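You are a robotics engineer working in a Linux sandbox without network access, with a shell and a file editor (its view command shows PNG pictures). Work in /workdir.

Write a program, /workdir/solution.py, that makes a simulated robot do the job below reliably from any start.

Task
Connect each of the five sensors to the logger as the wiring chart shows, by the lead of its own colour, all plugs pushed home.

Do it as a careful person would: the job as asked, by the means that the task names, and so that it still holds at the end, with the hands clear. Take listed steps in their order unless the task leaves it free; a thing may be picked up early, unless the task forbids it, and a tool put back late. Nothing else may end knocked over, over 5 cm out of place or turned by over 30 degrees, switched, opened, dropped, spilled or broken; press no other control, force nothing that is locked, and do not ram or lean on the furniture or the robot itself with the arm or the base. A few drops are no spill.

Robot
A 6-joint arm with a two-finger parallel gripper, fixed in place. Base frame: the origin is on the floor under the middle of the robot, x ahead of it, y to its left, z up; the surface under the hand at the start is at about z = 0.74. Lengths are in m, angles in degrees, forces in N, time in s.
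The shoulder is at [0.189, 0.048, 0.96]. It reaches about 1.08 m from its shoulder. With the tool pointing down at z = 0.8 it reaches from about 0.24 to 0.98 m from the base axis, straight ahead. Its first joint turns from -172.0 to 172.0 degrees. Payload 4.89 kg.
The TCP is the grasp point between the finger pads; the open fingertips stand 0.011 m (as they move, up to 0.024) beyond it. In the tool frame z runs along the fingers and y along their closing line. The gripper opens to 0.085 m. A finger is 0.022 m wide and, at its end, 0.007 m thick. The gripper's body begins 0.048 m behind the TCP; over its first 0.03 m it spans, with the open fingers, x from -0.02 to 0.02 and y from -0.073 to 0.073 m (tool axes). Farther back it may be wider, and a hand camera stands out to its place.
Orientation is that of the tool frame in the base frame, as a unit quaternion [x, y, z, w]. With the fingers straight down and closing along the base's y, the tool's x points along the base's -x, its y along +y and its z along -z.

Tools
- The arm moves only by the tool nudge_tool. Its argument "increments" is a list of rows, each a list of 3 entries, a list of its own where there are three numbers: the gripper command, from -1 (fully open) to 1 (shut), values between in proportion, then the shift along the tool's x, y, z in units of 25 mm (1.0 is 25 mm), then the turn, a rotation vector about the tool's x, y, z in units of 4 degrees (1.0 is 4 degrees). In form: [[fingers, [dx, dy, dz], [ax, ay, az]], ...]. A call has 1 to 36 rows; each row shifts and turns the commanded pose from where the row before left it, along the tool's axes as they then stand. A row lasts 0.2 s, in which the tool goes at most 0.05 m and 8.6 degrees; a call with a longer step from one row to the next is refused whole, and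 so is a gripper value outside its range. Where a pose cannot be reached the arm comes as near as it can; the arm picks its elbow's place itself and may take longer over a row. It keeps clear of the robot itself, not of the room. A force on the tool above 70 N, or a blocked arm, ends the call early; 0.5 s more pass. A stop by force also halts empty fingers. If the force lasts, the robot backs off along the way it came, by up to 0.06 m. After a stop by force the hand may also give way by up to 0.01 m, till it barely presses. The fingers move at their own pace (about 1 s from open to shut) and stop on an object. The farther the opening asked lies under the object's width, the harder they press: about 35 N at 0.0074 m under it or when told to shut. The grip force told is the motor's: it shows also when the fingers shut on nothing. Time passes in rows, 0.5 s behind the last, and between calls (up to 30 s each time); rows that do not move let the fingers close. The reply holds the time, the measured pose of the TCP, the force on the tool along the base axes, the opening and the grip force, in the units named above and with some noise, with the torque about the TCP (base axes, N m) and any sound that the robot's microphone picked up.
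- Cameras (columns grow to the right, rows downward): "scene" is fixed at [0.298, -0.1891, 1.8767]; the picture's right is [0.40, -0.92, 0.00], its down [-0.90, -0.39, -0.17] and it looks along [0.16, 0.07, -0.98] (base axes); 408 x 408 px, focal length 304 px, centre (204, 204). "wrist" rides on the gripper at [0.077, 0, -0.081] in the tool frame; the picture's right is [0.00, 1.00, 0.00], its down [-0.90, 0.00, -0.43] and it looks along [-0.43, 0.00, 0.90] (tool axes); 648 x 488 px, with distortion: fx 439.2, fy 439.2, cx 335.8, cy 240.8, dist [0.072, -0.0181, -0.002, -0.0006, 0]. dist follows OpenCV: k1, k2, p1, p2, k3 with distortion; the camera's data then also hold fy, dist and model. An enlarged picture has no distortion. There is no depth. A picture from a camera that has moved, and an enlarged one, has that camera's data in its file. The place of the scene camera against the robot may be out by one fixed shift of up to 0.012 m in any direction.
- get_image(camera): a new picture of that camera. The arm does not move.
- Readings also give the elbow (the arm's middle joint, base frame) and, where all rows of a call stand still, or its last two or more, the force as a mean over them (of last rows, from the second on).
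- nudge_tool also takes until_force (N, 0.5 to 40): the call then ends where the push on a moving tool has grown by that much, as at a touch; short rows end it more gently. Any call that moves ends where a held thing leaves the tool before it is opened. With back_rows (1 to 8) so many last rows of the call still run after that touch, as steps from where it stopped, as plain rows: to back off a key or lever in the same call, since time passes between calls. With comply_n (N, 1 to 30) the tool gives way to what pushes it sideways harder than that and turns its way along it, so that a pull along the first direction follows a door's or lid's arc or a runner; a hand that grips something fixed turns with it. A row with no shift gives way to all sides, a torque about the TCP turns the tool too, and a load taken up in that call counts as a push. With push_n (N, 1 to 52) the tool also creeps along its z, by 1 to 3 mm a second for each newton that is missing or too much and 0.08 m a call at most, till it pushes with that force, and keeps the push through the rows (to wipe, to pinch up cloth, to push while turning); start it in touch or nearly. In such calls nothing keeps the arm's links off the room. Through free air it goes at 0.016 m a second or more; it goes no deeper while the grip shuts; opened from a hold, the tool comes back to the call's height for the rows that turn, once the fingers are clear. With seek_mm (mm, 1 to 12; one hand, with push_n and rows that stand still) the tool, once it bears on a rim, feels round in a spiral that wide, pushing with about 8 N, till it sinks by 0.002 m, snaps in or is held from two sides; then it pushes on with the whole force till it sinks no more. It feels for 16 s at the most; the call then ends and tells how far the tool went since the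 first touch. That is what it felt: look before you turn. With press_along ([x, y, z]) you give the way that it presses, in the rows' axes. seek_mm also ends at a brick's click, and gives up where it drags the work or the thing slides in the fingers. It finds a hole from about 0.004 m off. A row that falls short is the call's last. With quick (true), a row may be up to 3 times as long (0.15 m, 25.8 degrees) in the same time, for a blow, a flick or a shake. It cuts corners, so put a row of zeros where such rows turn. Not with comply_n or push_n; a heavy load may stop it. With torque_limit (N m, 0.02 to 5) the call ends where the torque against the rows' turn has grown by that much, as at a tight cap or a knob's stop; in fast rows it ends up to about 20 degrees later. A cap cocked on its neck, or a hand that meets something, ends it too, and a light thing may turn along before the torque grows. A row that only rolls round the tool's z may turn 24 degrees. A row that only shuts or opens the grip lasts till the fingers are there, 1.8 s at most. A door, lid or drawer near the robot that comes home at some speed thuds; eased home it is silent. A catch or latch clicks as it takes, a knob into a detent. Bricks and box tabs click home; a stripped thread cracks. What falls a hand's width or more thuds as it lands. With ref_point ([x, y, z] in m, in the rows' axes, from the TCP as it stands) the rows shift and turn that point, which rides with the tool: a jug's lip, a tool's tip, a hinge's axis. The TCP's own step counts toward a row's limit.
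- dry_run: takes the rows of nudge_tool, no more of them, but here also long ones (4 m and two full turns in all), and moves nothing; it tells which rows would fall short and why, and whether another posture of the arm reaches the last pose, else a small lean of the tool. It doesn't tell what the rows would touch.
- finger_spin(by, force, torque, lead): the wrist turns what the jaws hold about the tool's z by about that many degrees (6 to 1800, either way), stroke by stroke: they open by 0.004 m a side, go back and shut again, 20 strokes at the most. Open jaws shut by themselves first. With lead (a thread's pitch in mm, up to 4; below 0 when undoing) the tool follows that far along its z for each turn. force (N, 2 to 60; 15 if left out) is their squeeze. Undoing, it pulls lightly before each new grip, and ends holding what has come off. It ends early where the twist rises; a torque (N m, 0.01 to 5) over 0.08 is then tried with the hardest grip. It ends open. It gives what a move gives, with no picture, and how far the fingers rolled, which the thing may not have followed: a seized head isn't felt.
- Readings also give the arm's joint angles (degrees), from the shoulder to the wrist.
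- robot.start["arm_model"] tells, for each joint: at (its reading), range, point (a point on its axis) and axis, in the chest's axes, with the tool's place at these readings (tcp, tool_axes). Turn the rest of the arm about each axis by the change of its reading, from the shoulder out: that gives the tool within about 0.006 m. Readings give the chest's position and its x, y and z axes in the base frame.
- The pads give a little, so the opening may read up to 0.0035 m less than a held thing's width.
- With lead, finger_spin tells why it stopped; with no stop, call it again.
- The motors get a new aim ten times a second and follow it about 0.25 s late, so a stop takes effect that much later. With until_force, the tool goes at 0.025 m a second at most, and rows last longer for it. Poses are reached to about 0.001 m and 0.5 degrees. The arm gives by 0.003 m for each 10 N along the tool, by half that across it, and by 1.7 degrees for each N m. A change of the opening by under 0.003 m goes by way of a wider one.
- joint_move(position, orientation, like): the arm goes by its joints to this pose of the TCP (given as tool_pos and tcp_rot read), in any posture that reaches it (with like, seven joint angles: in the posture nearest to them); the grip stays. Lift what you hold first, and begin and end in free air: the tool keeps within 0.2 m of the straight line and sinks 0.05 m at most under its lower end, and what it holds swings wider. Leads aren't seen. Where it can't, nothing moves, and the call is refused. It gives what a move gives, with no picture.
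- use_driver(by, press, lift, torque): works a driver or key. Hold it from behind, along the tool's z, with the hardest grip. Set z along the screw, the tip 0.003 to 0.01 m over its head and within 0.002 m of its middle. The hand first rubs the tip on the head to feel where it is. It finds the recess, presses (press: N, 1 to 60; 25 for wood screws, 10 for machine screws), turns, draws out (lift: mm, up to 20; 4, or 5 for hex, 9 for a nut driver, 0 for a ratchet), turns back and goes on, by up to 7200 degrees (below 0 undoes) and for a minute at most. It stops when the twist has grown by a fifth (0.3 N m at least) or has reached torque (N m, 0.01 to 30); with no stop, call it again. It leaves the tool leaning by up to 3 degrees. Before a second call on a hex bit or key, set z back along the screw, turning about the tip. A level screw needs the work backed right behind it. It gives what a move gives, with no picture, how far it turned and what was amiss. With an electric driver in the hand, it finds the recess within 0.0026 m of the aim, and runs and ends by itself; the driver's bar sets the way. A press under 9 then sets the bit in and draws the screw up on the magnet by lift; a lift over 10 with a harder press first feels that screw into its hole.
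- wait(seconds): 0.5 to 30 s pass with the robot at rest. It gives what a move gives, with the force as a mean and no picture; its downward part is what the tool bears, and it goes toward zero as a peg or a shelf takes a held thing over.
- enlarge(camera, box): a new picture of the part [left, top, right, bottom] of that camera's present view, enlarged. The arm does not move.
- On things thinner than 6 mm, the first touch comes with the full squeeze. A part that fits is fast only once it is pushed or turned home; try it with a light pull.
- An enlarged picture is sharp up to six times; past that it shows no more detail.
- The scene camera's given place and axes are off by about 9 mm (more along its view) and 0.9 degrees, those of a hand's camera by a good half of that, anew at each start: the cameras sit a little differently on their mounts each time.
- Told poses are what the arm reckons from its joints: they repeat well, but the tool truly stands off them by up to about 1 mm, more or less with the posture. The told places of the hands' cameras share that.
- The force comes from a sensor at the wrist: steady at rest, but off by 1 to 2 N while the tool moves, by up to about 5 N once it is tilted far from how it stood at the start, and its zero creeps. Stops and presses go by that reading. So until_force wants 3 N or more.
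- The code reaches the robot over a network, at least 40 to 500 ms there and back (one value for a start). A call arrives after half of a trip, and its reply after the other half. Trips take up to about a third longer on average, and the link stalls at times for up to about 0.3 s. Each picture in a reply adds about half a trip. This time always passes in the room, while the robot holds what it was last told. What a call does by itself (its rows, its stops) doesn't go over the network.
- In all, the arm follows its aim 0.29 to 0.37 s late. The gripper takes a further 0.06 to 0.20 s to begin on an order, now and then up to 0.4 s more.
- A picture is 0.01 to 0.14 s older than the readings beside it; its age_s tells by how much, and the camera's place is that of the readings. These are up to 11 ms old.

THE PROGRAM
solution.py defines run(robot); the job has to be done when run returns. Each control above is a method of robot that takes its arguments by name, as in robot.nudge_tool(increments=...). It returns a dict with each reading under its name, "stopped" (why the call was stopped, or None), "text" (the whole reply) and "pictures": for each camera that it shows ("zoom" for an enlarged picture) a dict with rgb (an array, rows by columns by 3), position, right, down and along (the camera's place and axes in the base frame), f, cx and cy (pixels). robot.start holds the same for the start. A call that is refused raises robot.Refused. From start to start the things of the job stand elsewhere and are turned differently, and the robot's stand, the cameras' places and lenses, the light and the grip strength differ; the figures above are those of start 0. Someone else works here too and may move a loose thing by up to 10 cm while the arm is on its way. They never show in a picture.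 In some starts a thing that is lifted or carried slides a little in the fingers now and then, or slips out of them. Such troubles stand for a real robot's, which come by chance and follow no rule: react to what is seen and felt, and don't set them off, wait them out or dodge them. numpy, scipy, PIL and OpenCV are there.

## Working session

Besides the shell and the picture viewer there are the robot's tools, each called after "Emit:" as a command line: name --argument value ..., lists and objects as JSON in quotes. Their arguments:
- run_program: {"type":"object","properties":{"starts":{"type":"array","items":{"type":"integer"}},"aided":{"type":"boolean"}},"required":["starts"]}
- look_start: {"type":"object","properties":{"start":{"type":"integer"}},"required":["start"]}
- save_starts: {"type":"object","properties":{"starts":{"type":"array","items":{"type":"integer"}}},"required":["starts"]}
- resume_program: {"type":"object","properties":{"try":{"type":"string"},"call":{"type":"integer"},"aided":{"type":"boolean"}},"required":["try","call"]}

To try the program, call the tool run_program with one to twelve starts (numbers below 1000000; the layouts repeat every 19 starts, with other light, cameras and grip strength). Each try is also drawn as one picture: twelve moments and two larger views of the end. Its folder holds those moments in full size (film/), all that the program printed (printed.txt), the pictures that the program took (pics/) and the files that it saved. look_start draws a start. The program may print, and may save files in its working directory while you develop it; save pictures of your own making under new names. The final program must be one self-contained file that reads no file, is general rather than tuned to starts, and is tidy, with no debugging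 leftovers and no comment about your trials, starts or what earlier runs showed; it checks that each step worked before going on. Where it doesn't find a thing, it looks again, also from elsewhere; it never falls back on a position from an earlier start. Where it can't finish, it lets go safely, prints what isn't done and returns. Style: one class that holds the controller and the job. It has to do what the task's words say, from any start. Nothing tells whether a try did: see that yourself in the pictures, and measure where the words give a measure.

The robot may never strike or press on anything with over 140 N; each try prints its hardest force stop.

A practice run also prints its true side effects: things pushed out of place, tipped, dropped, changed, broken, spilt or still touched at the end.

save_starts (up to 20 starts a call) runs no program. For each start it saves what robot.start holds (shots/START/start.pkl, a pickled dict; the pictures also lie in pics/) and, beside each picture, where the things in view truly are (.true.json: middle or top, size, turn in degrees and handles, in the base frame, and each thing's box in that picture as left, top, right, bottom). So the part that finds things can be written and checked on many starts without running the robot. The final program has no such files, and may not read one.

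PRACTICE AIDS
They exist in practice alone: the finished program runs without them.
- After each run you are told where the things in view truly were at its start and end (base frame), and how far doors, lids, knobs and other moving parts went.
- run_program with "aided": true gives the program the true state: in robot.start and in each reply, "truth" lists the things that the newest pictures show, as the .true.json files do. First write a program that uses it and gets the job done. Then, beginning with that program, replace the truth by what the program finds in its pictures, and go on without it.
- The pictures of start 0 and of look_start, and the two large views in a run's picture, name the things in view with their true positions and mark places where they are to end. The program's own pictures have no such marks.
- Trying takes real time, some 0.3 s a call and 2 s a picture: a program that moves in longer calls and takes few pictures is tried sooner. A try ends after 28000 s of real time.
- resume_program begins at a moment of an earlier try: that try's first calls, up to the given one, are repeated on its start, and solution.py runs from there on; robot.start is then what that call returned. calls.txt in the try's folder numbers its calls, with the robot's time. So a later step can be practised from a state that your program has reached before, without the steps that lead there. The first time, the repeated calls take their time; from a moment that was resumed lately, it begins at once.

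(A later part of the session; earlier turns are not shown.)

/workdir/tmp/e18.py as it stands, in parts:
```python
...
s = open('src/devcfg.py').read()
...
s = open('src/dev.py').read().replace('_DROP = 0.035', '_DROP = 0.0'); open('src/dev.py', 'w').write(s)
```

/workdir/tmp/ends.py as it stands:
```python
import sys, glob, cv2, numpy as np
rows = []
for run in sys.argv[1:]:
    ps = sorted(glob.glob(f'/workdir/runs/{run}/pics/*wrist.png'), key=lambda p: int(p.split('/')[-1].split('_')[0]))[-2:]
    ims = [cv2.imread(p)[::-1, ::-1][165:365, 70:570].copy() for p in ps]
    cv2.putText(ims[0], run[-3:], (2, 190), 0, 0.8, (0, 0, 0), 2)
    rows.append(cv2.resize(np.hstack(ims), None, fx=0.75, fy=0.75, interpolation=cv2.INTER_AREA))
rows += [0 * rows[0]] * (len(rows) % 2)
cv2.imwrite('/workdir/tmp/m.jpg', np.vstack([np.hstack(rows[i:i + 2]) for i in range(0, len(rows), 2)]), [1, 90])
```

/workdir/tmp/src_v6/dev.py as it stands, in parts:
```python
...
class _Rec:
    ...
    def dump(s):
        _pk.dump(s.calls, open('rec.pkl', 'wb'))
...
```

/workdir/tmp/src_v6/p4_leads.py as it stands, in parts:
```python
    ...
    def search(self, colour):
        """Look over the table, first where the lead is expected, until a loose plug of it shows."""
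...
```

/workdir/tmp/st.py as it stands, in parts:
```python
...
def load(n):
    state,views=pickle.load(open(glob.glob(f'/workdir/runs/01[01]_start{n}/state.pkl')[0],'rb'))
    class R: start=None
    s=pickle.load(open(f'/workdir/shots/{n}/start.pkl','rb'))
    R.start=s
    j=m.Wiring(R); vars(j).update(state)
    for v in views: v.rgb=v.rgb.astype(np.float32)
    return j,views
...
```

View /workdir/tmp/s.jpg

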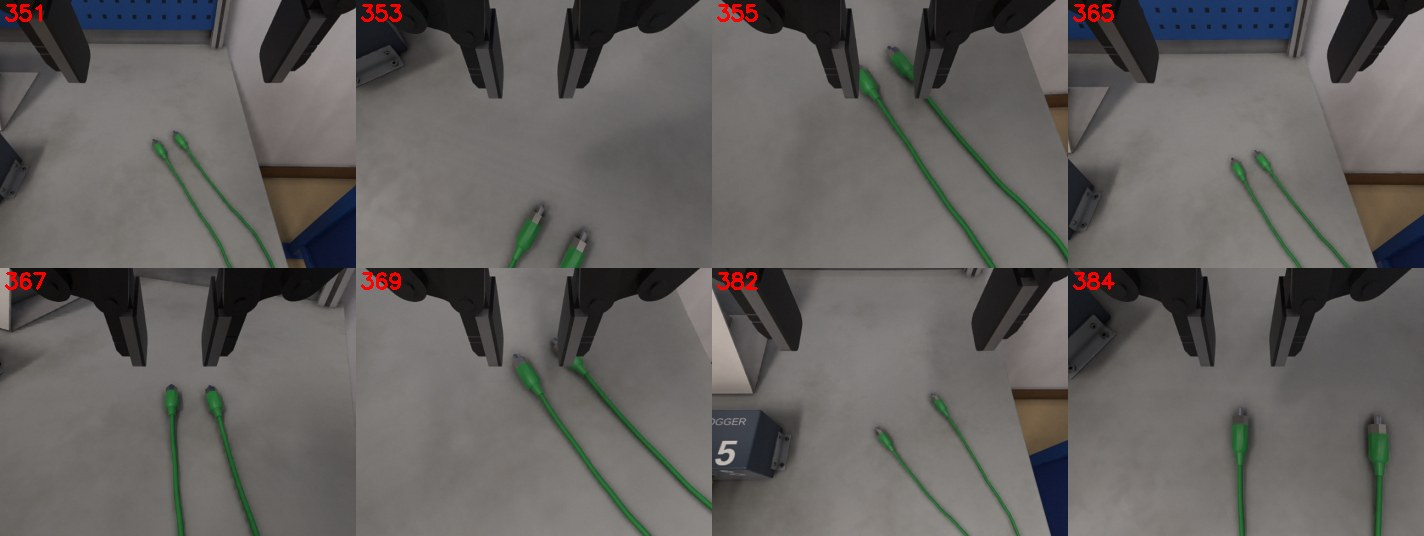

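Emit:
run_program --starts '[112,113,114,115,116,117,118,121,123,129,135,136]' --aided false

```text
start 112: the program ran to its end; ended at 825 s after 382 calls; force stops 0; side effects: none; picture: runs/019_start112/film.png
truly, at the start (base frame, m): red lead middle [0.566, 0.178, 0.743]; red plug middle [0.709, 0.186, 0.747], turned -95.0 degrees; red plug middle [0.714, 0.144, 0.747], turned -93.0 degrees; blue lead middle [0.587, -0.483, 0.743]; blue plug middle [0.727, -0.522, 0.747], turned -116.0 degrees; blue plug middle [0.714, -0.565, 0.747], turned -114.0 degrees; yellow lead middle [0.587, 0.24, 0.744]; yellow plug middle [0.722, 0.305, 0.747], turned -72.0 degrees; yellow plug middle [0.732, 0.263, 0.747], turned -76.0 degrees; green plug middle [0.581, -0.656, 0.747], turned -66.0 degrees; orange lead middle [0.478, -0.375, 0.744]; orange plug middle [0.608, -0.447, 0.747], turned -128.0 degrees; orange plug middle [0.583, -0.481, 0.747], turned -124.0 degrees
truly, at the end (base frame, m): red lead middle [0.427, -0.081, 0.778]; red plug middle [0.524, 0.068, 0.788], turned -90.0 degrees; red plug middle [0.524, -0.233, 0.788], turned 90.0 degrees; blue lead middle [0.412, -0.096, 0.763]; blue plug middle [0.524, 0.024, 0.788], turned -90.0 degrees; blue plug middle [0.524, -0.194, 0.788], turned -90.0 degrees; yellow lead middle [0.422, -0.167, 0.776]; yellow plug middle [0.524, -0.02, 0.788], turned -90.0 degrees; yellow plug middle [0.524, -0.313, 0.788], turned 90.0 degrees; green lead middle [0.414, -0.208, 0.775]; green plug middle [0.524, -0.352, 0.788], turned -90.0 degrees; green plug middle [0.523, -0.064, 0.789], turned -90.0 degrees; orange lead middle [0.434, -0.15, 0.765]; orange plug middle [0.524, -0.108, 0.788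], turned 137.0 degrees; orange plug middle [0.524, -0.273, 0.788], turned -91.0 degrees; wiring chart middle [0.828, -0.165, 0.873], turned -95.0 degrees
All five leads are connected.

start 113: the program ran to its end; ended at 830 s after 380 calls; force stops 0; side effects: none; picture: runs/019_start113/film.png
truly, at the start (base frame, m): red lead middle [0.555, 0.064, 0.743]; red plug middle [0.687, 0.072, 0.747], turned -70.0 degrees; red plug middle [0.701, 0.03, 0.747], turned -71.0 degrees; blue lead middle [0.593, -0.606, 0.743]; blue plug middle [0.734, -0.561, 0.747], turned -81.0 degrees; blue plug middle [0.741, -0.605, 0.747], turned -81.0 degrees; yellow lead middle [0.521, 0.158, 0.743]; yellow plug middle [0.669, 0.165, 0.747], turned -96.0 degrees; yellow plug middle [0.665, 0.121, 0.747], turned -96.0 degrees; green lead middle [0.482, -0.683, 0.743]; green plug middle [0.63, -0.685, 0.747], turned -99.0 degrees; green plug middle [0.623, -0.729, 0.747], turned -99.0 degrees; orange lead middle [0.593, -0.302, 0.756]; orange plug middle [0.64, -0.412, 0.747], turned -128.0 degrees; orange plug middle [0.613, -0.446, 0.747], turned -128.0 degrees
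truly, at the end (base frame, m): red lead middle [0.38, -0.135, 0.77]; red plug middle [0.474, 0.018, 0.788], turned -89.0 degrees; red plug middle [0.474, -0.283, 0.788], turned 89.0 degrees; blue lead middle [0.345, -0.146, 0.786]; blue plug middle [0.474, -0.244, 0.788], turned -90.0 degrees; blue plug middle [0.474, -0.026, 0.788], turned -90.0 degrees; yellow lead middle [0.378, -0.216, 0.77]; yellow plug middle [0.474, -0.07, 0.788], turned -89.0 degrees; yellow plug middle [0.474, -0.363, 0.788], turned 43.0 degrees; green lead middle [0.365, -0.258, 0.772]; green plug middle [0.474, -0.402, 0.788], turned -90.0 degrees; green plug middle [0.474, -0.114, 0.788], turned -90.0 degrees; orange lead middle [0.353, -0.207, 0.773]; orange plug middle [0.474, -0.158, 0.788], turned -90.0 degrees; orange plug middle [0.474, -0.323, 0.788], turned 90.0 degrees; wiring chart middle [0.832, -0.315, 0.873], turned -90.0 degrees
All five leads are connected.

start 114: the program ran to its end; ended at 842 s after 395 calls; force stops 0; side effects: none; picture: runs/019_start114/film.png
truly, at the start (base frame, m): red lead middle [0.649, 0.148, 0.743]; red plug middle [0.772, 0.134, 0.747], turned -72.0 degrees; red plug middle [0.786, 0.092, 0.747], turned -72.0 degrees; blue lead middle [0.521, -0.459, 0.744]; blue plug middle [0.666, -0.487, 0.748], turned -117.0 degrees; blue plug middle [0.655, -0.522, 0.747], turned -111.0 degrees; yellow lead middle [0.587, 0.328, 0.743]; yellow plug middle [0.735, 0.344, 0.747], turned -93.0 degrees; yellow plug middle [0.733, 0.3, 0.747], turned -93.0 degrees; green lead middle [0.63, -0.486, 0.743]; green plug middle [0.778, -0.482, 0.747], turned -100.0 degrees; green plug middle [0.773, -0.526, 0.747], turned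 -97.0 degrees; orange lead middle [0.411, -0.36, 0.743]; orange plug middle [0.556, -0.384, 0.747], turned -107.0 degrees; orange plug middle [0.549, -0.404, 0.747], turned -99.0 degrees
truly, at the end (base frame, m): red lead middle [0.435, -0.025, 0.775]; red plug middle [0.524, 0.118, 0.788], turned 90.0 degrees; red plug middle [0.524, -0.183, 0.788], turned -90.0 degrees; blue lead middle [0.41, -0.035, 0.772]; blue plug middle [0.524, -0.144, 0.788], turned -90.0 degrees; blue plug middle [0.523, 0.074, 0.789], turned -91.0 degrees; yellow lead middle [0.429, -0.115, 0.772]; yellow plug middle [0.524, 0.03, 0.788], turned -90.0 degrees; yellow plug middle [0.524, -0.263, 0.788], turned -57.0 degrees; green lead middle [0.456, -0.175, 0.784]; green plug middle [0.523, -0.015, 0.788], turned 93.0 degrees; green plug middle [0.524, -0.302, 0.788], turned -91.0 degrees; orange lead middle [0.398, -0.139, 0.758]; orange plug middle [0.524, -0.223, 0.787], turned -90.0 degrees; orange plug middle [0.524, -0.058, 0.788], turned -90.0 degrees; wiring chart middle [0.859, -0.225, 0.873], turned -102.0 degrees
All five leads are connected.

start 115: the program ran to its end; ended at 941 s after 421 calls; force stops 0; side effects: none; picture: runs/019_start115/film.png
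truly, at the start (base frame, m): red lead middle [0.506, 0.059, 0.743]; red plug middle [0.658, 0.063, 0.747], turned -97.0 degrees; red plug middle [0.645, 0.021, 0.747], turned -94.0 degrees; blue lead middle [0.496, -0.689, 0.744]; blue plug middle [0.638, -0.634, 0.747], turned -74.0 degrees; blue plug middle [0.639, -0.68, 0.747], turned -72.0 degrees; yellow lead middle [0.387, 0.073, 0.744]; yellow plug middle [0.533, 0.102, 0.747], turned -90.0 degrees; yellow plug middle [0.535, 0.057, 0.747], turned -87.0 degrees; green lead middle [0.596, -0.654, 0.743]; green plug middle [0.735, -0.7, 0.747], turned -113.0 degrees; green plug middle [0.717, -0.74, 0.747], turned -114.0 degrees; orange lead middle [0.522, -0.532, 0.743]; orange plug middle [0.669, -0.514, 0.747], turned -92.0 degrees; orange plug middle [0.668, -0.558, 0.747], turned -92.0 degrees
truly, at the end (base frame, m): red lead middle [0.378, -0.182, 0.773]; red plug middle [0.474, -0.032, 0.788], turned -89.0 degrees; red plug middle [0.474, -0.333, 0.788], turned 89.0 degrees; blue lead middle [0.365, -0.183, 0.773]; blue plug middle [0.474, -0.076, 0.788], turned -89.0 degrees; blue plug middle [0.474, -0.294, 0.788], turned -91.0 degrees; yellow lead middle [0.378, -0.267, 0.77]; yellow plug middle [0.474, -0.12, 0.788], turned -90.0 degrees; yellow plug middle [0.474, -0.412, 0.788], turned 55.0 degrees; green lead middle [0.377, -0.307, 0.777]; green plug middle [0.473, -0.165, 0.789], turned -89.0 degrees; green plug middle [0.474, -0.452, 0.788], turned 139.0 degrees; orange lead middle [0.348, -0.288, 0.758]; orange plug middle [0.474, -0.373, 0.788], turned -90.0 degrees; orange plug middle [0.474, -0.208, 0.788], turned -90.0 degrees; wiring chart middle [0.79, -0.268, 0.873], turned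 -99.0 degrees
All five leads are connected.

start 116: the program ran to its end; ended at 947 s after 448 calls; force stops 0; side effects: none; picture: runs/019_start116/film.png
truly, at the start (base frame, m): red lead middle [0.665, 0.224, 0.743]; red plug middle [0.815, 0.228, 0.747], turned -101.0 degrees; red plug middle [0.807, 0.185, 0.747], turned -94.0 degrees; blue lead middle [0.816, -0.466, 0.746]; blue plug middle [0.92, -0.365, 0.747], turned -52.0 degrees; blue plug middle [0.947, -0.399, 0.747], turned -52.0 degrees; yellow lead middle [0.582, 0.253, 0.743]; yellow plug middle [0.7, 0.333, 0.747], turned -75.0 degrees; yellow plug middle [0.741, 0.266, 0.748], turned -72.0 degrees; green lead middle [0.714, -0.522, 0.744]; green plug middle [0.856, -0.537, 0.747], turned -105.0 degrees; green plug middle [0.855, -0.582, 0.747], turned -106.0 degrees; orange lead middle [0.691, -0.453, 0.744]; orange plug middle [0.839, -0.43, 0.747], turned -89.0 degrees; orange plug middle [0.834, -0.474, 0.747], turned -94.0 degrees; wiring chart middle [0.921, -0.074, 0.873], turned -95.0 degrees
truly, at the end (base frame, m): red lead middle [0.58, -0.036, 0.777]; red plug middle [0.674, -0.183, 0.788], turned -56.0 degrees; red plug middle [0.674, 0.118, 0.788], turned 90.0 degrees; blue lead middle [0.564, -0.037, 0.766]; blue plug middle [0.674, 0.074, 0.788], turned -90.0 degrees; blue plug middle [0.674, -0.144, 0.788], turned 90.0 degrees; yellow lead middle [0.577, -0.115, 0.774]; yellow plug middle [0.674, 0.03, 0.788], turned -90.0 degrees; yellow plug middle [0.674, -0.262, 0.788], turned 90.0 degrees; green lead middle [0.57, -0.156, 0.773]; green plug middle [0.674, -0.302, 0.788], turned -91.0 degrees; green plug middle [0.673, -0.014, 0.789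], turned -90.0 degrees; orange lead middle [0.544, -0.148, 0.772]; orange plug middle [0.674, -0.058, 0.788], turned 90.0 degrees; orange plug middle [0.674, -0.223, 0.788], turned 90.0 degrees; wiring chart middle [0.921, -0.074, 0.873], turned -95.0 degrees
All five leads are connected.

start 117: the program ran to its end; ended at 929 s after 418 calls; force stops 0; side effects: none; picture: runs/019_start117/film.png
truly, at the start (base frame, m): red lead middle [0.565, 0.147, 0.743]; red plug middle [0.71, 0.178, 0.747], turned -86.0 degrees; red plug middle [0.713, 0.134, 0.747], turned -86.0 degrees; blue lead middle [0.791, -0.394, 0.751]; blue plug middle [0.912, -0.435, 0.747], turned -118.0 degrees; blue plug middle [0.891, -0.474, 0.747], turned -118.0 degrees; yellow lead middle [0.576, 0.285, 0.743]; yellow plug middle [0.721, 0.255, 0.747], turned -93.0 degrees; green lead middle [0.714, -0.701, 0.743]; green plug middle [0.856, -0.658, 0.747], turned -65.0 degrees; orange lead middle [0.678, -0.496, 0.743]; orange plug middle [0.796, -0.406, 0.747], turned -61.0 degrees; orange plug middle [0.817, -0.444, 0.747], turned -61.0 degrees; wiring chart middle [0.888, -0.112, 0.873], turned -99.0 degrees
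truly, at the end (base frame, m): red lead middle [0.531, -0.083, 0.771]; red plug middle [0.624, -0.234, 0.788], turned 90.0 degrees; blue lead middle [0.53, -0.109, 0.771]; blue plug middle [0.624, -0.194, 0.788], turned -90.0 degrees; yellow lead middle [0.511, -0.164, 0.776]; yellow plug middle [0.624, -0.313, 0.788], turned -90.0 degrees; green lead middle [0.527, -0.205, 0.779]; green plug middle [0.624, -0.065, 0.788], turned -89.0 degrees; green plug middle [0.624, -0.352, 0.788], turned 93.0 degrees; orange lead middle [0.496, -0.192, 0.763]; orange plug middle [0.624, -0.273, 0.788], turned -90.0 degrees; orange plug middle [0.624, -0.108, 0.788], turned -90.0 degrees; wiring chart middle [0.888, -0.112, 0.873], turned -99.0 degrees
All five leads are connected.

start 118: the program ran to its end; ended at 852 s after 400 calls; force stops 0; side effects: none; picture: runs/019_start118/film.png
truly, at the start (base frame, m): red lead middle [0.417, 0.088, 0.743]; red plug middle [0.565, 0.081, 0.747], turned -101.0 degrees; red plug middle [0.557, 0.038, 0.747], turned -101.0 degrees; blue lead middle [0.683, -0.633, 0.744]; blue plug middle [0.779, -0.526, 0.747], turned -90.0 degrees; blue plug middle [0.778, -0.57, 0.747], turned -91.0 degrees; yellow lead middle [0.641, 0.062, 0.743]; yellow plug middle [0.756, 0.044, 0.747], turned -70.0 degrees; yellow plug middle [0.772, 0.002, 0.747], turned -70.0 degrees; green lead middle [0.641, -0.736, 0.743]; green plug middle [0.785, -0.722, 0.747], turned -95.0 degrees; green plug middle [0.789, -0.766, 0.747], turned -95.0 degrees; orange lead middle [0.56, -0.649, 0.743]; orange plug middle [0.695, -0.572, 0.747], turned -62.0 degrees; orange plug middle [0.696, -0.621, 0.747], turned -67.0 degrees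; wiring chart middle [0.789, -0.253, 0.873], turned -94.0 degrees
truly, at the end (base frame, m): red lead middle [0.428, -0.182, 0.774]; red plug middle [0.524, -0.032, 0.788], turned -89.0 degrees; red plug middle [0.524, -0.334, 0.788], turned 90.0 degrees; blue lead middle [0.417, -0.219, 0.774]; blue plug middle [0.524, -0.294, 0.788], turned -90.0 degrees; blue plug middle [0.524, -0.076, 0.788], turned -90.0 degrees; yellow lead middle [0.427, -0.264, 0.772]; yellow plug middle [0.524, -0.12, 0.788], turned -90.0 degrees; yellow plug middle [0.523, -0.413, 0.788], turned 89.0 degrees; green lead middle [0.426, -0.306, 0.782]; green plug middle [0.524, -0.164, 0.788], turned -89.0 degrees; green plug middle [0.524, -0.452, 0.788], turned 120.0 degrees; orange lead middle [0.4, -0.284, 0.769]; orange plug middle [0.524, -0.373, 0.788], turned -90.0 degrees; orange plug middle [0.524, -0.208, 0.788], turned -90.0 degrees; wiring chart middle [0.789, -0.253, 0.873], turned -94.0 degrees
All five leads are connected.

start 121: the program ran to its end; ended at 976 s after 379 calls; force stops 0; side effects: none; picture: runs/019_start121/film.png
truly, at the start (base frame, m): red lead middle [0.579, 0.108, 0.767]; red plug middle [0.703, 0.175, 0.747], turned -76.0 degrees; red plug middle [0.713, 0.132, 0.747], turned -76.0 degrees; blue lead middle [0.445, -0.506, 0.743]; blue plug middle [0.591, -0.533, 0.747], turned -109.0 degrees; blue plug middle [0.577, -0.573, 0.747], turned -109.0 degrees; yellow lead middle [0.436, 0.194, 0.743]; yellow plug middle [0.567, 0.265, 0.747], turned -70.0 degrees; yellow plug middle [0.582, 0.223, 0.747], turned -70.0 degrees; green lead middle [0.556, -0.586, 0.743]; green plug middle [0.697, -0.54, 0.747],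 turned -81.0 degrees; green plug middle [0.704, -0.584, 0.747], turned -81.0 degrees; orange lead middle [0.696, -0.406, 0.77]; orange plug middle [0.673, -0.322, 0.747], turned -85.0 degrees
truly, at the end (base frame, m): red lead middle [0.433, -0.086, 0.769]; red plug middle [0.524, -0.233, 0.788], turned -90.0 degrees; red plug middle [0.524, 0.068, 0.788], turned -89.0 degrees; blue lead middle [0.401, -0.09, 0.766]; blue plug middle [0.524, -0.194, 0.788], turned -90.0 degrees; blue plug middle [0.524, 0.024, 0.788], turned -90.0 degrees; yellow lead middle [0.413, -0.158, 0.762]; yellow plug middle [0.524, -0.02, 0.788], turned -90.0 degrees; yellow plug middle [0.524, -0.313, 0.788], turned 6.0 degrees; green lead middle [0.426, -0.208, 0.775]; green plug middle [0.523, -0.064, 0.789], turned 16.0 degrees; green plug middle [0.524, -0.352, 0.788], turned -90.0 degrees; orange lead middle [0.441, -0.179, 0.769]; orange plug middle [0.524, -0.108, 0.788], turned -89.0 degrees; orange plug middle [0.524, -0.273, 0.788], turned -89.0 degrees; wiring chart middle [0.872, -0.245, 0.873], turned -92.0 degrees
All five leads are connected.

start 123: the program ran to its end; ended at 891 s after 417 calls; force stops 0; side effects: none; picture: runs/019_start123/film.png
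truly, at the start (base frame, m): red lead middle [0.612, 0.088, 0.743]; red plug middle [0.762, 0.089, 0.747], turned -105.0 degrees; red plug middle [0.751, 0.047, 0.747], turned -105.0 degrees; blue lead middle [0.62, -0.659, 0.743]; blue plug middle [0.747, -0.583, 0.747], turned -68.0 degrees; blue plug middle [0.764, -0.624, 0.747], turned -68.0 degrees; yellow lead middle [0.427, 0.166, 0.743]; yellow plug middle [0.574, 0.182, 0.747], turned -92.0 degrees; yellow plug middle [0.572, 0.138, 0.747], turned -92.0 degrees; green lead middle [0.528, -0.814, 0.743]; green plug middle [0.645, -0.723, 0.747], turned -61.0 degrees; green plug middle [0.667, -0.761, 0.747], turned -61.0 degrees; orange lead middle [0.65, -0.511, 0.743]; orange plug middle [0.791, -0.457, 0.747], turned -87.0 degrees; orange plug middle [0.793, -0.501, 0.747], turned -87.0 degrees; wiring chart middle [0.787, -0.208, 0.873], turned -90.0 degrees
truly, at the end (base frame, m): red lead middle [0.431, -0.184, 0.773]; red plug middle [0.524, -0.032, 0.788], turned -90.0 degrees; red plug middle [0.524, -0.334, 0.788], turned 90.0 degrees; blue lead middle [0.405, -0.218, 0.778]; blue plug middle [0.524, -0.294, 0.788], turned -90.0 degrees; blue plug middle [0.524, -0.076, 0.788], turned -90.0 degrees; yellow lead middle [0.41, -0.255, 0.768]; yellow plug middle [0.524, -0.413, 0.788], turned -90.0 degrees; yellow plug middle [0.524, -0.12, 0.788], turned -90.0 degrees; green lead middle [0.425, -0.304, 0.783]; green plug middle [0.523, -0.164, 0.789], turned -90.0 degrees; green plug middle [0.523, -0.452, 0.789], turned 163.0 degrees; orange lead middle [0.408, -0.272, 0.768]; orange plug middle [0.524, -0.208, 0.788], turned -90.0 degrees; orange plug middle [0.523, -0.373, 0.787], turned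 -91.0 degrees; wiring chart middle [0.787, -0.208, 0.873], turned -90.0 degrees
Trouble: the fingers met something on their way down.
Trouble: the fingers did not shut on the lead alone.
All five leads are connected.

start 129: the program ran to its end; ended at 910 s after 414 calls; force stops 0; side effects: none; picture: runs/019_start129/film.png
truly, at the start (base frame, m): red lead middle [0.568, 0.167, 0.743]; blue lead middle [0.613, -0.43, 0.743]; blue plug middle [0.762, -0.46, 0.747], turned -124.0 degrees; blue plug middle [0.737, -0.496, 0.747], turned -124.0 degrees; yellow plug middle [0.584, 0.338, 0.747], turned -80.0 degrees; yellow plug middle [0.591, 0.295, 0.747], turned -80.0 degrees; green lead middle [0.596, -0.578, 0.743]; green plug middle [0.74, -0.543, 0.747], turned -85.0 degrees; green plug middle [0.744, -0.587, 0.747], turned -85.0 degrees; orange lead middle [0.462, -0.358, 0.743]; orange plug middle [0.612, -0.354, 0.747], turned -103.0 degrees; orange plug middle [0.602, -0.397, 0.747], turned -103.0 degrees
truly, at the end (base frame, m): red lead middle [0.389, -0.033, 0.766]; red plug middle [0.474, 0.117, 0.788], turned -89.0 degrees; red plug middle [0.474, -0.183, 0.787], turned -91.0 degrees; blue lead middle [0.354, -0.034, 0.766]; blue plug middle [0.474, -0.144, 0.787], turned -91.0 degrees; blue plug middle [0.474, 0.074, 0.789], turned -91.0 degrees; yellow lead middle [0.388, -0.118, 0.768]; yellow plug middle [0.474, 0.03, 0.788], turned -89.0 degrees; yellow plug middle [0.474, -0.263, 0.788], turned -90.0 degrees; green lead middle [0.374, -0.157, 0.778]; green plug middle [0.474, -0.014, 0.788], turned 90.0 degrees; green plug middle [0.472, -0.302, 0.789], turned -91.0 degrees; orange lead middle [0.346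, -0.137, 0.76]; orange plug middle [0.473, -0.223, 0.787], turned -91.0 degrees; orange plug middle [0.474, -0.058, 0.787], turned -90.0 degrees; wiring chart middle [0.718, -0.097, 0.873], turned -85.0 degrees
Trouble: the plug sits badly in the fingers.
All five leads are connected.

start 135: the program ran to its end; ended at 925 s after 447 calls; force stops 0; side effects: none; picture: runs/019_start135/film.png
truly, at the start (base frame, m): red lead middle [0.665, 0.224, 0.743]; red plug middle [0.815, 0.228, 0.747], turned -101.0 degrees; red plug middle [0.807, 0.185, 0.747], turned -94.0 degrees; blue lead middle [0.816, -0.466, 0.746]; blue plug middle [0.92, -0.365, 0.747], turned -52.0 degrees; blue plug middle [0.947, -0.399, 0.747], turned -52.0 degrees; yellow lead middle [0.582, 0.253, 0.743]; yellow plug middle [0.7, 0.333, 0.747], turned -75.0 degrees; yellow plug middle [0.741, 0.266, 0.748], turned -72.0 degrees; green lead middle [0.714, -0.522, 0.744]; green plug middle [0.856, -0.537, 0.747], turned -105.0 degrees; green plug middle [0.855, -0.582, 0.747], turned -106.0 degrees; orange lead middle [0.691, -0.453, 0.744]; orange plug middle [0.839, -0.43, 0.747], turned -89.0 degrees; orange plug middle [0.834, -0.474, 0.747], turned -94.0 degrees
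truly, at the end (base frame, m): red lead middle [0.582, -0.037, 0.771]; red plug middle [0.674, -0.183, 0.788], turned 90.0 degrees; red plug middle [0.674, 0.118, 0.788], turned 90.0 degrees; blue lead middle [0.563, -0.034, 0.771]; blue plug middle [0.674, 0.074, 0.788], turned -90.0 degrees; blue plug middle [0.674, -0.144, 0.788], turned 90.0 degrees; yellow lead middle [0.578, -0.115, 0.77]; yellow plug middle [0.674, 0.03, 0.788], turned -89.0 degrees; yellow plug middle [0.674, -0.262, 0.788], turned 90.0 degrees; green lead middle [0.571, -0.153, 0.775]; green plug middle [0.674, -0.302, 0.788], turned -91.0 degrees; green plug middle [0.674, -0.014, 0.788], turned -90.0 degrees; orange lead middle [0.554, -0.139, 0.772]; orange plug middle [0.674, -0.223, 0.787], turned 90.0 degrees; orange plug middle [0.674, -0.058, 0.788], turned 90.0 degrees; wiring chart middle [0.921, -0.074, 0.873], turned -95.0 degrees
Trouble: the fingers did not shut on the lead alone.
All five leads are connected.

start 136: the program ran to its end; ended at 1105 s after 447 calls; force stops 0; side effects: none; picture: runs/019_start136/film.png
truly, at the start (base frame, m): red lead middle [0.565, 0.147, 0.743]; red plug middle [0.71, 0.178, 0.747], turned -86.0 degrees; red plug middle [0.713, 0.134, 0.747], turned -86.0 degrees; yellow lead middle [0.576, 0.285, 0.743]; yellow plug middle [0.724, 0.299, 0.747], turned -93.0 degrees; yellow plug middle [0.721, 0.255, 0.747], turned -93.0 degrees; green lead middle [0.715, -0.701, 0.743]; green plug middle [0.837, -0.618, 0.747], turned -65.0 degrees; green plug middle [0.856, -0.658, 0.747], turned -65.0 degrees; orange lead middle [0.679, -0.496, 0.743]; orange plug middle [0.796, -0.406, 0.747], turned -61.0 degrees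; orange plug middle [0.817, -0.444, 0.747], turned -61.0 degrees
truly, at the end (base frame, m): red lead middle [0.533, -0.084, 0.771]; red plug middle [0.623, 0.068, 0.788], turned -89.0 degrees; red plug middle [0.624, -0.233, 0.788], turned 90.0 degrees; blue lead middle [0.53, -0.06, 0.772]; blue plug middle [0.623, 0.024, 0.789], turned 89.0 degrees; blue plug middle [0.624, -0.194, 0.787], turned 90.0 degrees; yellow lead middle [0.523, -0.166, 0.773]; yellow plug middle [0.624, -0.02, 0.788], turned -89.0 degrees; yellow plug middle [0.624, -0.312, 0.788], turned -46.0 degrees; green lead middle [0.522, -0.204, 0.783]; green plug middle [0.623, -0.064, 0.789], turned -89.0 degrees; green plug middle [0.623, -0.352, 0.789], turned 92.0 degrees; orange lead middle [0.498, -0.191, 0.767]; orange plug middle [0.624, -0.108, 0.788], turned 90.0 degrees; orange plug middle [0.624, -0.273, 0.788], turned -90.0 degrees; wiring chart middle [0.888, -0.112, 0.873], turned -99.0 degrees
Trouble: the plug sits badly in the fingers.
All five leads are connected.
```

```bash
cd /workdir; ls runs/019_start129/pics/*.png | xargs -n1 basename | tail -22 | tr '\n' ' '; tail -32 runs/019_start129/calls.txt | tr '\n' ';'; ls runs/019_start129/film; cat tmp/seat.py | head -40; python3 tmp/ends.py 019_start{112,113,114,115,116,117,118,121,123,129,135,136}
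```

```text
285_wrist.png 292_zoom.png 303_zoom.png 317_wrist.png 319_wrist.png 326_zoom.png 340_zoom.png 354_wrist.png 356_wrist.png 364_zoom.png 373_zoom.png 387_wrist.png 389_wrist.png 396_zoom.png 411_zoom.png 419_zoom.png 430_wrist.png 432_wrist.png 439_zoom.png 451_zoom.png 464_wrist.png 467_wrist.png 383 843.2 s nudge_tool;384 844.4 s nudge_tool;385 845.9 s nudge_tool;386 848.3 s nudge_tool;387 848.4 s enlarge;388 851.4 s nudge_tool;389 852.4 s nudge_tool;390 857.3 s nudge_tool;391 862.2 s nudge_tool;392 867.1 s nudge_tool;393 872.0 s nudge_tool;394 877.0 s nudge_tool;395 881.8 s nudge_tool;396 884.2 s nudge_tool;397 885.9 s nudge_tool;398 886.0 s enlarge;399 887.8 s nudge_tool;400 889.8 s nudge_tool;401 891.5 s nudge_tool;402 893.1 s nudge_tool;403 894.5 s nudge_tool;404 895.9 s nudge_tool;405 897.4 s nudge_tool;406 899.0 s nudge_tool;407 900.4 s nudge_tool;408 901.8 s nudge_tool;409 903.1 s nudge_tool;410 904.7 s nudge_tool;411 904.8 s get_image;412 907.7 s nudge_tool;413 907.9 s get_image;414 909.8 s nudge_tool;00_0s.png
01_35s.png
02_79s.png
03_101s.png
04_147s.png
05_212s.png
06_299s.png
07_422s.png
08_589s.png
09_693s.png
10_815s.png
11_910s.png
"""seat.py RUN: history of the seated plugs' true places"""
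import sys,pickle,numpy as np
def things(rep):
    T=rep.get('truth') or []
    return T['things'] if isinstance(T,dict) else T
for run in sys.argv[1:]:
    C=pickle.load(open(f'/workdir/runs/{run}/rec.pkl','rb')); H={}
    for k,(n,kw,rep) in enumerate(C):
        if n!='get_image': continue
        for t in things(rep):
            c=t['centre']
            if t['name'].endswith('plug') and 0.78<c[2]<0.795:
                key=(t['name'][:3],round(c[1]*50)); v=(c[0],t.get('yaw'),t.get('tilt'))
                h=H.setdefault(key,[])
                if not h or h[-1][1][0]!=v[0] or abs(h[-1][1][1]-v[1])>1: h.append((k,v))
    print(run)
    for key,h in H.items():
        if len(h)>1 or h[0][1][1] not in(-89,-90,-91): print(' ',key,' '.join(f'#{k}:{v[0]}/{v[1]}/{v[2]}' for k,v in h))
```

View /workdir/tmp/m.jpg

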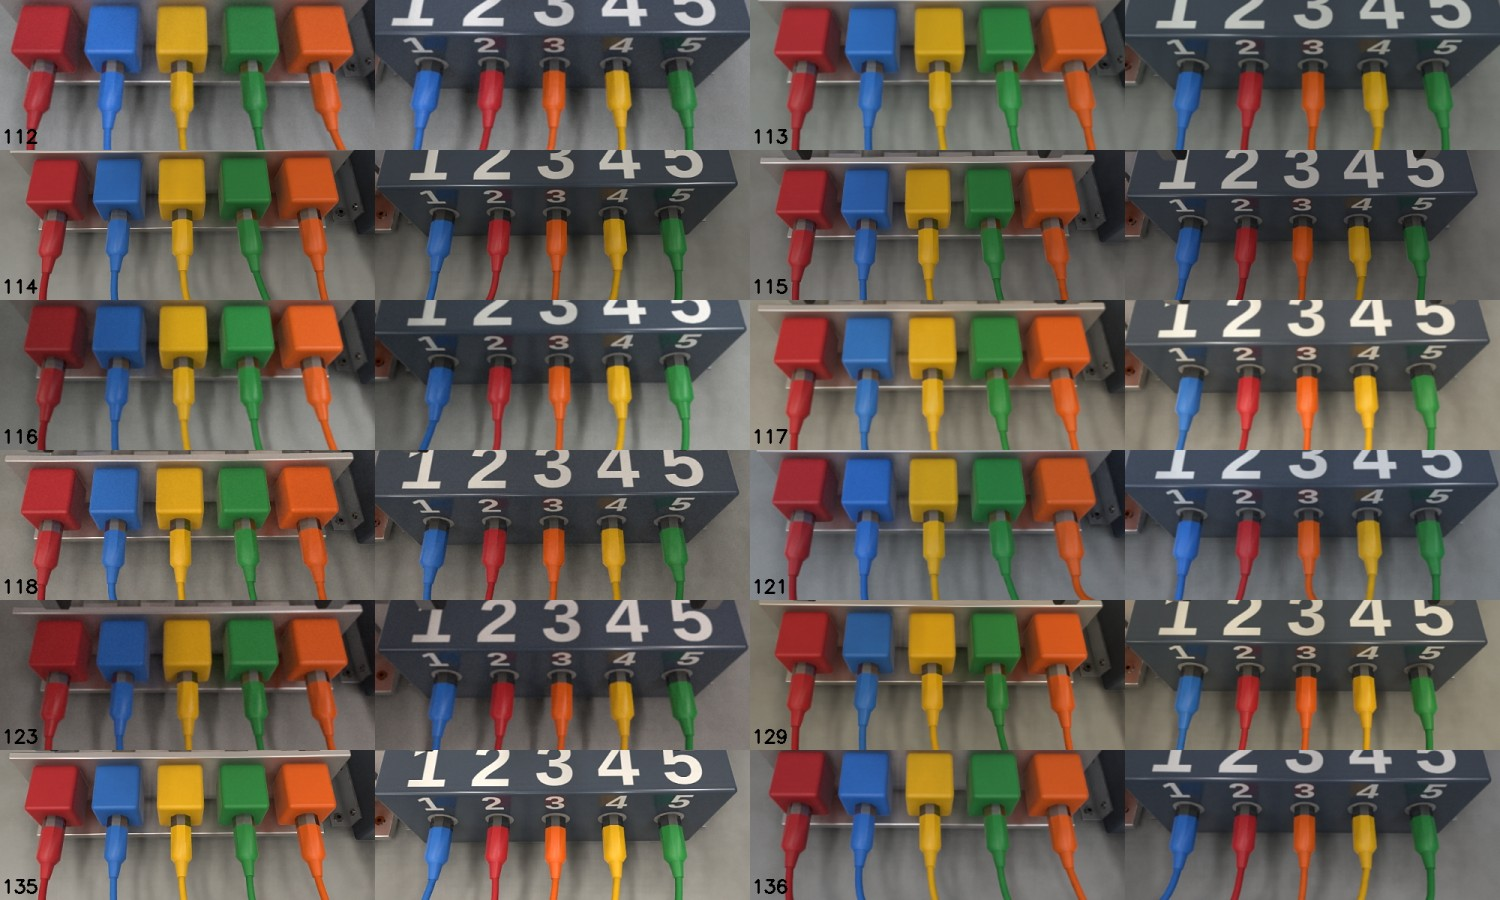

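```bash
cd /workdir && python3 - <<'EOF'
import cv2, numpy as np, pickle, glob, collections
a = cv2.imread('runs/019_start129/pics/467_wrist.png')[::-1, ::-1][255:365, 160:520]
b = cv2.imread('runs/019_start129/pics/451_zoom.png')[::-1, ::-1]
a = cv2.resize(a, None, fx=3, fy=3, interpolation=cv2.INTER_CUBIC)
cv2.imwrite('tmp/s.jpg', np.hstack([a, cv2.resize(b, (440, 330), interpolation=cv2.INTER_AREA)]), [1, 92])
def things(rep):
    T = rep.get('truth') or []
    return T['things'] if isinstance(T, dict) else T
H = collections.Counter(); shown = False
for f in sorted(glob.glob('runs/01[67]_*/rec.pkl')):
    C = pickle.load(open(f, 'rb')); last = {}
    for n, kw, rep in C[-8:]:
        for t in things(rep):
            if t['name'].endswith('plug'):
                if not shown: print(t); shown = True
                last[(t['name'], round(t['centre'][1] * 50))] = t['centre']
    xs = np.array([c[0] for c in last.values()]); m = np.median(xs)
    for k, c in last.items(): H[(round((c[0] - m) * 1000, 1), round(c[2] * 1000, 1))] += 1
print(sorted(H.items()))
EOF
grep -h "gap_at" runs/016_start53/log.txt runs/016_start20/log.txt | cut -c1-90 | head -20; grep -c "> push_home" runs/01[67]_*/log.txt | grep -v ":0"
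```

```text
{'name': 'red plug', 'centre': [0.574, -0.134, 0.788], 'size': [0.014, 0.014, 0.052], 'yaw': -90.0, 'tilt': 90, 'foot_top_z': [0.781, 0.795]}
[((np.float64(-1.0), 787.0), 7), ((np.float64(-1.0), 788.0), 14), ((np.float64(-1.0), 789.0), 20), ((np.float64(0.0), 787.0), 6), ((np.float64(0.0), 788.0), 191), ((np.float64(228.0), 747.0), 1), ((np.float64(244.0), 747.0), 1)]
< gap_at [<view 58>, orange, orange] = -0.0004493 (0.1s)
< gap_at [<view 58>, yellow, yellow] = -0.0001935 (0.1s)
< gap_at [<view 58>, green, green] = -0.0004752 (0.1s)
< gap_at [<view 58>, blue, blue] = -0.0002368 (0.1s)
< gap_at [<view 59>, orange, 3] = -0.0001757 (0.1s)
< gap_at [<view 59>, yellow, 4] = -0.0001176 (0.1s)
< gap_at [<view 59>, green, 5] = -0.0003887 (0.1s)
< gap_at [<view 59>, blue, 1] = -0.000489 (0.1s)
< gap_at [<view 70>, orange, orange] = -0.0002288 (0.1s)
< gap_at [<view 70>, yellow, yellow] = -5.061e-05 (0.1s)
< gap_at [<view 70>, green, green] = -0.0003196 (0.1s)
< gap_at [<view 70>, blue, blue] = -0.0001315 (0.1s)
< gap_at [<view 71>, orange, 3] = -0.0001115 (0.1s)
< gap_at [<view 71>, yellow, 4] = -5.126e-05 (0.1s)
< gap_at [<view 71>, green, 5] = -0.0002087 (0.1s)
< gap_at [<view 71>, blue, 1] = -0.0003309 (0.1s)
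< gap_at [<view 82>, orange, orange] = -0.0005722 (0.1s)
< gap_at [<view 82>, yellow, yellow] = -0.0002599 (0.1s)
< gap_at [<view 82>, green, green] = -0.0006159 (0.1s)
< gap_at [<view 82>, blue, blue] = -0.0004561 (0.1s)
runs/017_start39/log.txt:1
runs/017_start45/log.txt:1
```

View /workdir/tmp/s.jpg

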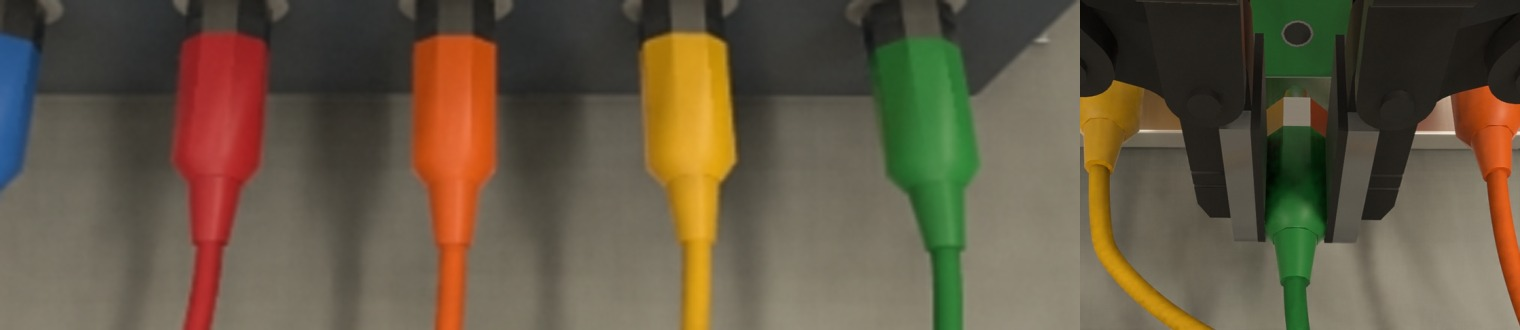

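```bash
cd /workdir && cat > tmp/seat2.py <<'EOF'
import pickle, glob, sys, numpy as np, collections
def things(rep):
    T = rep.get('truth') or []
    return T['things'] if isinstance(T, dict) else T
S = collections.Counter()
for f in sorted(glob.glob(f'runs/{sys.argv[1]}/rec.pkl')):
    C = pickle.load(open(f, 'rb')); H = {}
    xs = [t['centre'][0] for n, kw, rep in C[-8:] for t in things(rep) if t['name'].endswith('plug')]
    home = round((np.median(xs) - 0.024) / 0.05) * 0.05 + 0.024
    for k, (n, kw, rep) in enumerate(C):
        if n not in ('get_image', 'enlarge'): continue
        for t in things(rep):
            c = t['centre']
            if t['name'].endswith('plug') and 0.784 < c[2] < 0.792 and abs(c[0] - home) < 0.004:
                key = next((q for q in H if q[0] == t['name'][:3] and abs(q[1] - c[1]) < 0.01), (t['name'][:3], c[1]))
                v = (round((c[0] - home) * 1000), round((c[2] - 0.788) * 1000), t['tilt'])
                h = H.setdefault(key, [])
                if not h or h[-1][1][:2] != v[:2]: h.append((k, v))
    firsts = {}
    for key, h in sorted(H.items(), key=lambda q: q[1][0][0]):
        nth = firsts[key[0]] = firsts.get(key[0], 0) + 1
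        S[nth, h[0][1][0], h[-1][1][0]] += 1
        if len(sys.argv) > 2 and any(v[0] for _, v in h): print(f.split('/')[1], key, nth, ' '.join(f'#{k}:{v[0]}/{v[1]}/{v[2]}' for k, v in h))
print('(nth plug, first seen, last seen):', sorted(S.items()))
EOF
python3 tmp/seat2.py '01[67]_*'; python3 tmp/seat2.py '016_*' v; grep -A14 "> push_home" runs/017_start39/log.txt | cut -c1-170; grep "gap_at" runs/017_start39/log.txt | cut -c10-60 | tr '\n' ' '
```

```text
(nth plug, first seen, last seen): [((1, -2, -2), 1), ((1, -1, -1), 20), ((1, 0, -1), 3), ((1, 0, 0), 95), ((2, -1, -1), 18), ((2, -1, 0), 1), ((2, 0, 0), 98), ((2, 4, 4), 2), ((3, -1, -1), 1), ((3, 0, 0), 5)]
016_start16 ('ora', -0.173) 1 #75:0/-1/92 #95:-1/-1/92
016_start16 ('ora', -0.481) 2 #84:4/-1/90
016_start16 ('gre', 0.035) 2 #245:-1/1/87
016_start16 ('yel', -0.213) 2 #311:-1/-1/92
016_start20 ('red', -0.032) 1 #228:0/1/88 #312:-1/0/89
016_start20 ('gre', -0.164) 1 #381:-1/1/87
016_start21 ('blu', 0.074) 1 #231:-1/1/87 #319:-1/0/89
016_start21 ('gre', -0.303) 1 #400:-1/1/88 #418:-1/0/90
016_start21 ('gre', -0.014) 2 #429:-1/1/86
016_start45 ('red', -0.233) 2 #108:-1/-1/92
016_start45 ('ora', -0.108) 1 #147:-1/-1/93
016_start45 ('yel', -0.313) 2 #246:-1/-1/91
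016_start45 ('blu', -0.194) 1 #280:-1/-1/93
016_start49 ('gre', -0.302) 1 #271:-1/1/87 #358:-1/0/89
016_start50 ('gre', -0.064) 1 #369:-1/1/87
016_start50 ('gre', -0.352) 2 #401:-1/1/87
016_start51 ('yel', 0.295) 2 #282:-1/-1/90
016_start51 ('gre', 0.036) 2 #373:-1/1/87
016_start52 ('red', 0.068) 1 #141:-1/1/88 #226:-1/0/89
016_start52 ('blu', 0.024) 2 #239:-1/1/88 #295:-1/0/89
016_start52 ('gre', -0.352) 1 #345:-1/1/87
016_start52 ('gre', -0.064) 2 #378:-1/1/87
016_start53 ('ora', -0.224) 1 #74:-1/0/91
016_start53 ('ora', -0.421) 2 #83:4/-1/90
016_start53 ('gre', -0.302) 1 #307:-1/1/87
016_start53 ('gre', -0.014) 2 #340:-1/1/87
(nth plug, first seen, last seen): [((1, -1, -1), 11), ((1, 0, -1), 2), ((1, 0, 0), 46), ((2, -1, -1), 11), ((2, 0, 0), 46), ((2, 4, 4), 2), ((3, 0, 0), 3)]
> push_home [3, 0.0009083] 
    #478 nudge_tool 3  t 1140 [ 0.4689 -0.3744  0.8654] F [-0.58 -0.71 -0.94] op 0.024 0.1 
    #479 nudge_tool 14 {until_force:4} t 1144 [ 0.4691 -0.3747  0.8056] F [-0.63  0.19 -1.09] op 0.024 0 
    #480 nudge_tool 1  t 1146 [ 0.469  -0.374   0.8058] F [-1.1   1.89 -0.83] op 0.014 26.9 
    #481 nudge_tool 4  t 1147 [ 0.4695 -0.374   0.8062] F [-15.04   1.46   1.63] op 0.014 27.2 
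    #482 nudge_tool 3  t 1149 [ 0.4698 -0.3739  0.8062] F [-21.57   2.58   2.15] op 0.014 26.9 
< press [[1.    0.003 0.   ], [-0.63  0.19 -1.09], 21, 0.004908] = True (0.0s)
    #483 nudge_tool 3  t 1150 [ 0.4695 -0.3739  0.8059] F [-3.4  0.8 -1.4] op 0.014 26.4 
    #484 nudge_tool 1  t 1152 [ 0.4702 -0.3743  0.8059] F [-1.81  0.14 -1.21] op 0.024 0 
    #485 nudge_tool 3  t 1154 [ 0.4705 -0.3745  0.8605] F [-0.5 -0.3 -1.8] op 0.024 0 
< push_home  = True (0.0s)
    #486 nudge_tool 8  t 1156 [ 0.4743 -0.1213  0.9149] F [-0.5   0.7  -1.01] op 0.0848 0 
    #487 get_image pic73
< gap_at [<view 73>, red, red] = -0.0004144 (0.1s)
< gap_at [<view 73>, orange, orange] = -0.0006156 (0.1s)
[<view 71>, red, red] = -0.0005722 (0.1s) [<view 71>, orange, orange] = -0.0006451 (0.1s) [<view 71>, yellow, yellow] = -0.0005097 (0.1s) [<view 71>, green, green] = -0.0006245 (0.1s) [<view 71>, blue, blue] = -0.0005365 (0.1s) [<view 72>, red, 2] = -0.000504 (0.1s) [<view 72>, orange, 3] = 0.0003986 (0.1s) [<view 72>, yellow, 4] = -0.0003024 (0.1s) [<view 72>, green, 5] = -0.0005152 (0.1s) [<view 72>, blue, 1] = -0.000493 (0.1s) [<view 73>, red, red] = -0.0004144 (0.1s) [<view 73>, orange, orange] = -0.0006156 (0.1s) [<view 73>, yellow, yellow] = -0.0004589 (0.1s) [<view 73>, green, green] = -0.0005021 (0.1s) [<view 73>, blue, blue] = -0.000437 (0.1s) [<view 74>, red, 2] = -0.0002786 (0.1s) [<view 74>, orange, 3] = 0.0003991 (0.1s) [<view 74>, yellow, 4] = -9.946e-05 (0.1s) [<view 74>, green, 5] = -0.0003457 (0.1s) [<view 74>, blue, 1] = -0.0002686 (0.1s) 
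```

```bash
cd /workdir && python3 tmp/seat2.py '017_*' v | grep ":-2/"; sed -n 1,40p tmp/ins2.py
```

```text
017_start38 ('ora', -0.563) 1 #64:-2/-2/90
import sys,re,glob,numpy as np
rows=[]
for f in sorted(glob.glob('/workdir/runs/01[3-9]_*/log.txt')+glob.glob('/workdir/runs/02*/log.txt')):
    L=open(f).read().split('\n'); 
    for i,l in enumerate(L):
        if l.startswith('> insert'):
            y=float(re.search(r'place=\[\s*(\S+)\s+(\S+)',l).group(2)); off=None; res='?'; seek=False; fx=[]
            for m in L[i+1:i+60]:
                if m.startswith('< held_plug'):
                    off=np.array(re.search(r'offset=\[([^\]]*)\]',m).group(1).split(),float); t=re.search(r'tilt=\[([^\]]*)\]',m); t=np.array(t.group(1).split(),float) if t else np.zeros(3)
                if m.startswith('> seek'): seek=True
                if m.startswith('< insert'): res=m.split('=')[1].split()[0]; break
                if m.startswith('PRINT'): res=m[15:40]; break
            if off is not None: rows.append((f.split('/')[-2],y,off*1000,t,seek,res))
print(len(rows), sum(r[5]=='True' for r in rows), 'seek', sum(r[4] for r in rows))
for r in rows:
    if r[5]!='True' or r[2][0]<-2 or abs(r[3][1])>4 or r[2][2]>-15: print(r[0],r[1],r[2].round(1),r[3][:2].round(1),'seek'*r[4],r[5])
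```

```bash
cd /workdir && cat > tmp/tilt.py <<'EOF'
import re, glob, pickle, sys, numpy as np
def things(rep):
    T = rep.get('truth') or []
    return T['things'] if isinstance(T, dict) else T
from scipy.spatial.transform import Rotation as R
rows = []
for d in sorted(sum((glob.glob(f'/workdir/runs/{p}') for p in sys.argv[1:]), [])):
    L = open(d + '/log.txt').read().split('\n'); C = pickle.load(open(d + '/rec.pkl', 'rb'))
    for i, l in enumerate(L):
        if not l.startswith('> insert'): continue
        place = np.array(re.search(r'place=\[([^\]]*)\]', l).group(1).split(), float); t = None; calls = []; res = None
        for m in L[i + 1:i + 60]:
            if m.startswith('< held_plug'): t = np.array(re.search(r'tilt=\[([^\]]*)\]', m).group(1).split(), float); off = np.array(re.search(r'offset=\[([^\]]*)\]', m).group(1).split(), float)
            if m.startswith('    #'): calls.append(int(m.split()[0][1:]))
            if m.startswith('< insert'): res = m.split('=')[1].split()[0]; break
            if m.startswith('PRINT'): break
        if res != 'True': continue
        z = next(k for k in calls if C[k][0] == 'enlarge'); tool = np.array(C[z][2]['tool_pos'])
        held = min((q for q in things(C[z][2]) if q['name'].endswith('plug')), key=lambda q: np.linalg.norm(q['centre'] - tool + [0, 0, .018]))
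        hand = -(R.from_matrix(R.from_quat(C[calls[-1]][2]['tcp_rot']).as_matrix() * [-1, 1, -1]).as_euler('ZYX', degrees=True)[1])
        after = next((q for n, kw, rep in C[calls[-1]:] if n in ('get_image', 'enlarge') for q in things(rep) if q['name'].endswith('plug') and np.linalg.norm(np.array(q['centre']) - place + [0.016, 0, 0]) < 0.005), None)
        F = [np.array(C[k][2].get('mean force', C[k][2]['force'])) for k in calls if C[k][0] == 'nudge_tool']
        T = [np.array(C[k][2]['wrist_torque']) for k in calls if C[k][0] == 'nudge_tool']
        if after: rows.append((held['name'][:3], t[1], held['tilt'] - 90, hand, after['tilt'] - 90, round((after['centre'][0] - 0.024) / 0.05 * 50) % 50, (F[-2] - F[1])[2], (T[-2] - T[1])[1], (F[-2] - F[1])[0], off[0] * 1000, off[2] * 1000))
A = np.array([r[1:] for r in rows], float)
print(len(rows), 'est-true in hand: mean %.2f sd %.2f' % ((A[:, 0] - A[:, 1]).mean(), (A[:, 0] - A[:, 1]).std()))
for c in ('red', 'ora', 'yel', 'gre', 'blu'):
    B = A[[r[0] == c for r in rows]]; print(c, 'est-true %.2f +- %.2f' % ((B[:, 0] - B[:, 1]).mean(), (B[:, 0] - B[:, 1]).std()), 'true in hand %.1f' % B[:, 1].mean(), 'after %.1f +- %.1f' % (B[:, 3].mean(), B[:, 3].std()))
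res = A[:, 1] + A[:, 2]
for lo, hi in ((-20, -4), (-4, -2.5), (-2.5, -1.5), (-1.5, 1.5), (1.5, 2.5), (2.5, 4), (4, 20)):
    s = (res >= lo) & (res < hi)
    if s.any(): print('residual', lo, hi, 'n', s.sum(), 'after %.1f' % A[s, 3].mean(), 'out %d' % (A[s, 4] != 0).sum(), 'Fz %.1f Ty %.3f' % (A[s, 5].mean(), A[s, 6].mean()))
print('after vs out', [(a, int(((A[:, 3] == a)).sum()), int(((A[:, 3] == a) & (A[:, 4] != 0)).sum())) for a in range(-5, 6)])
pickle.dump(rows, open('/workdir/tmp/tilt.pkl', 'wb'))
EOF
python3 tmp/tilt.py '016_*' '017_*'
```

```text
Traceback (most recent call last):
  File "/workdir/tmp/tilt.py", line 18, in <module>
    z = next(k for k in calls if C[k][0] == 'enlarge'); tool = np.array(C[z][2]['tool_pos'])
                                                                        ~~~~~~~^^^^^^^^^^^^
KeyError: 'tool_pos'
```

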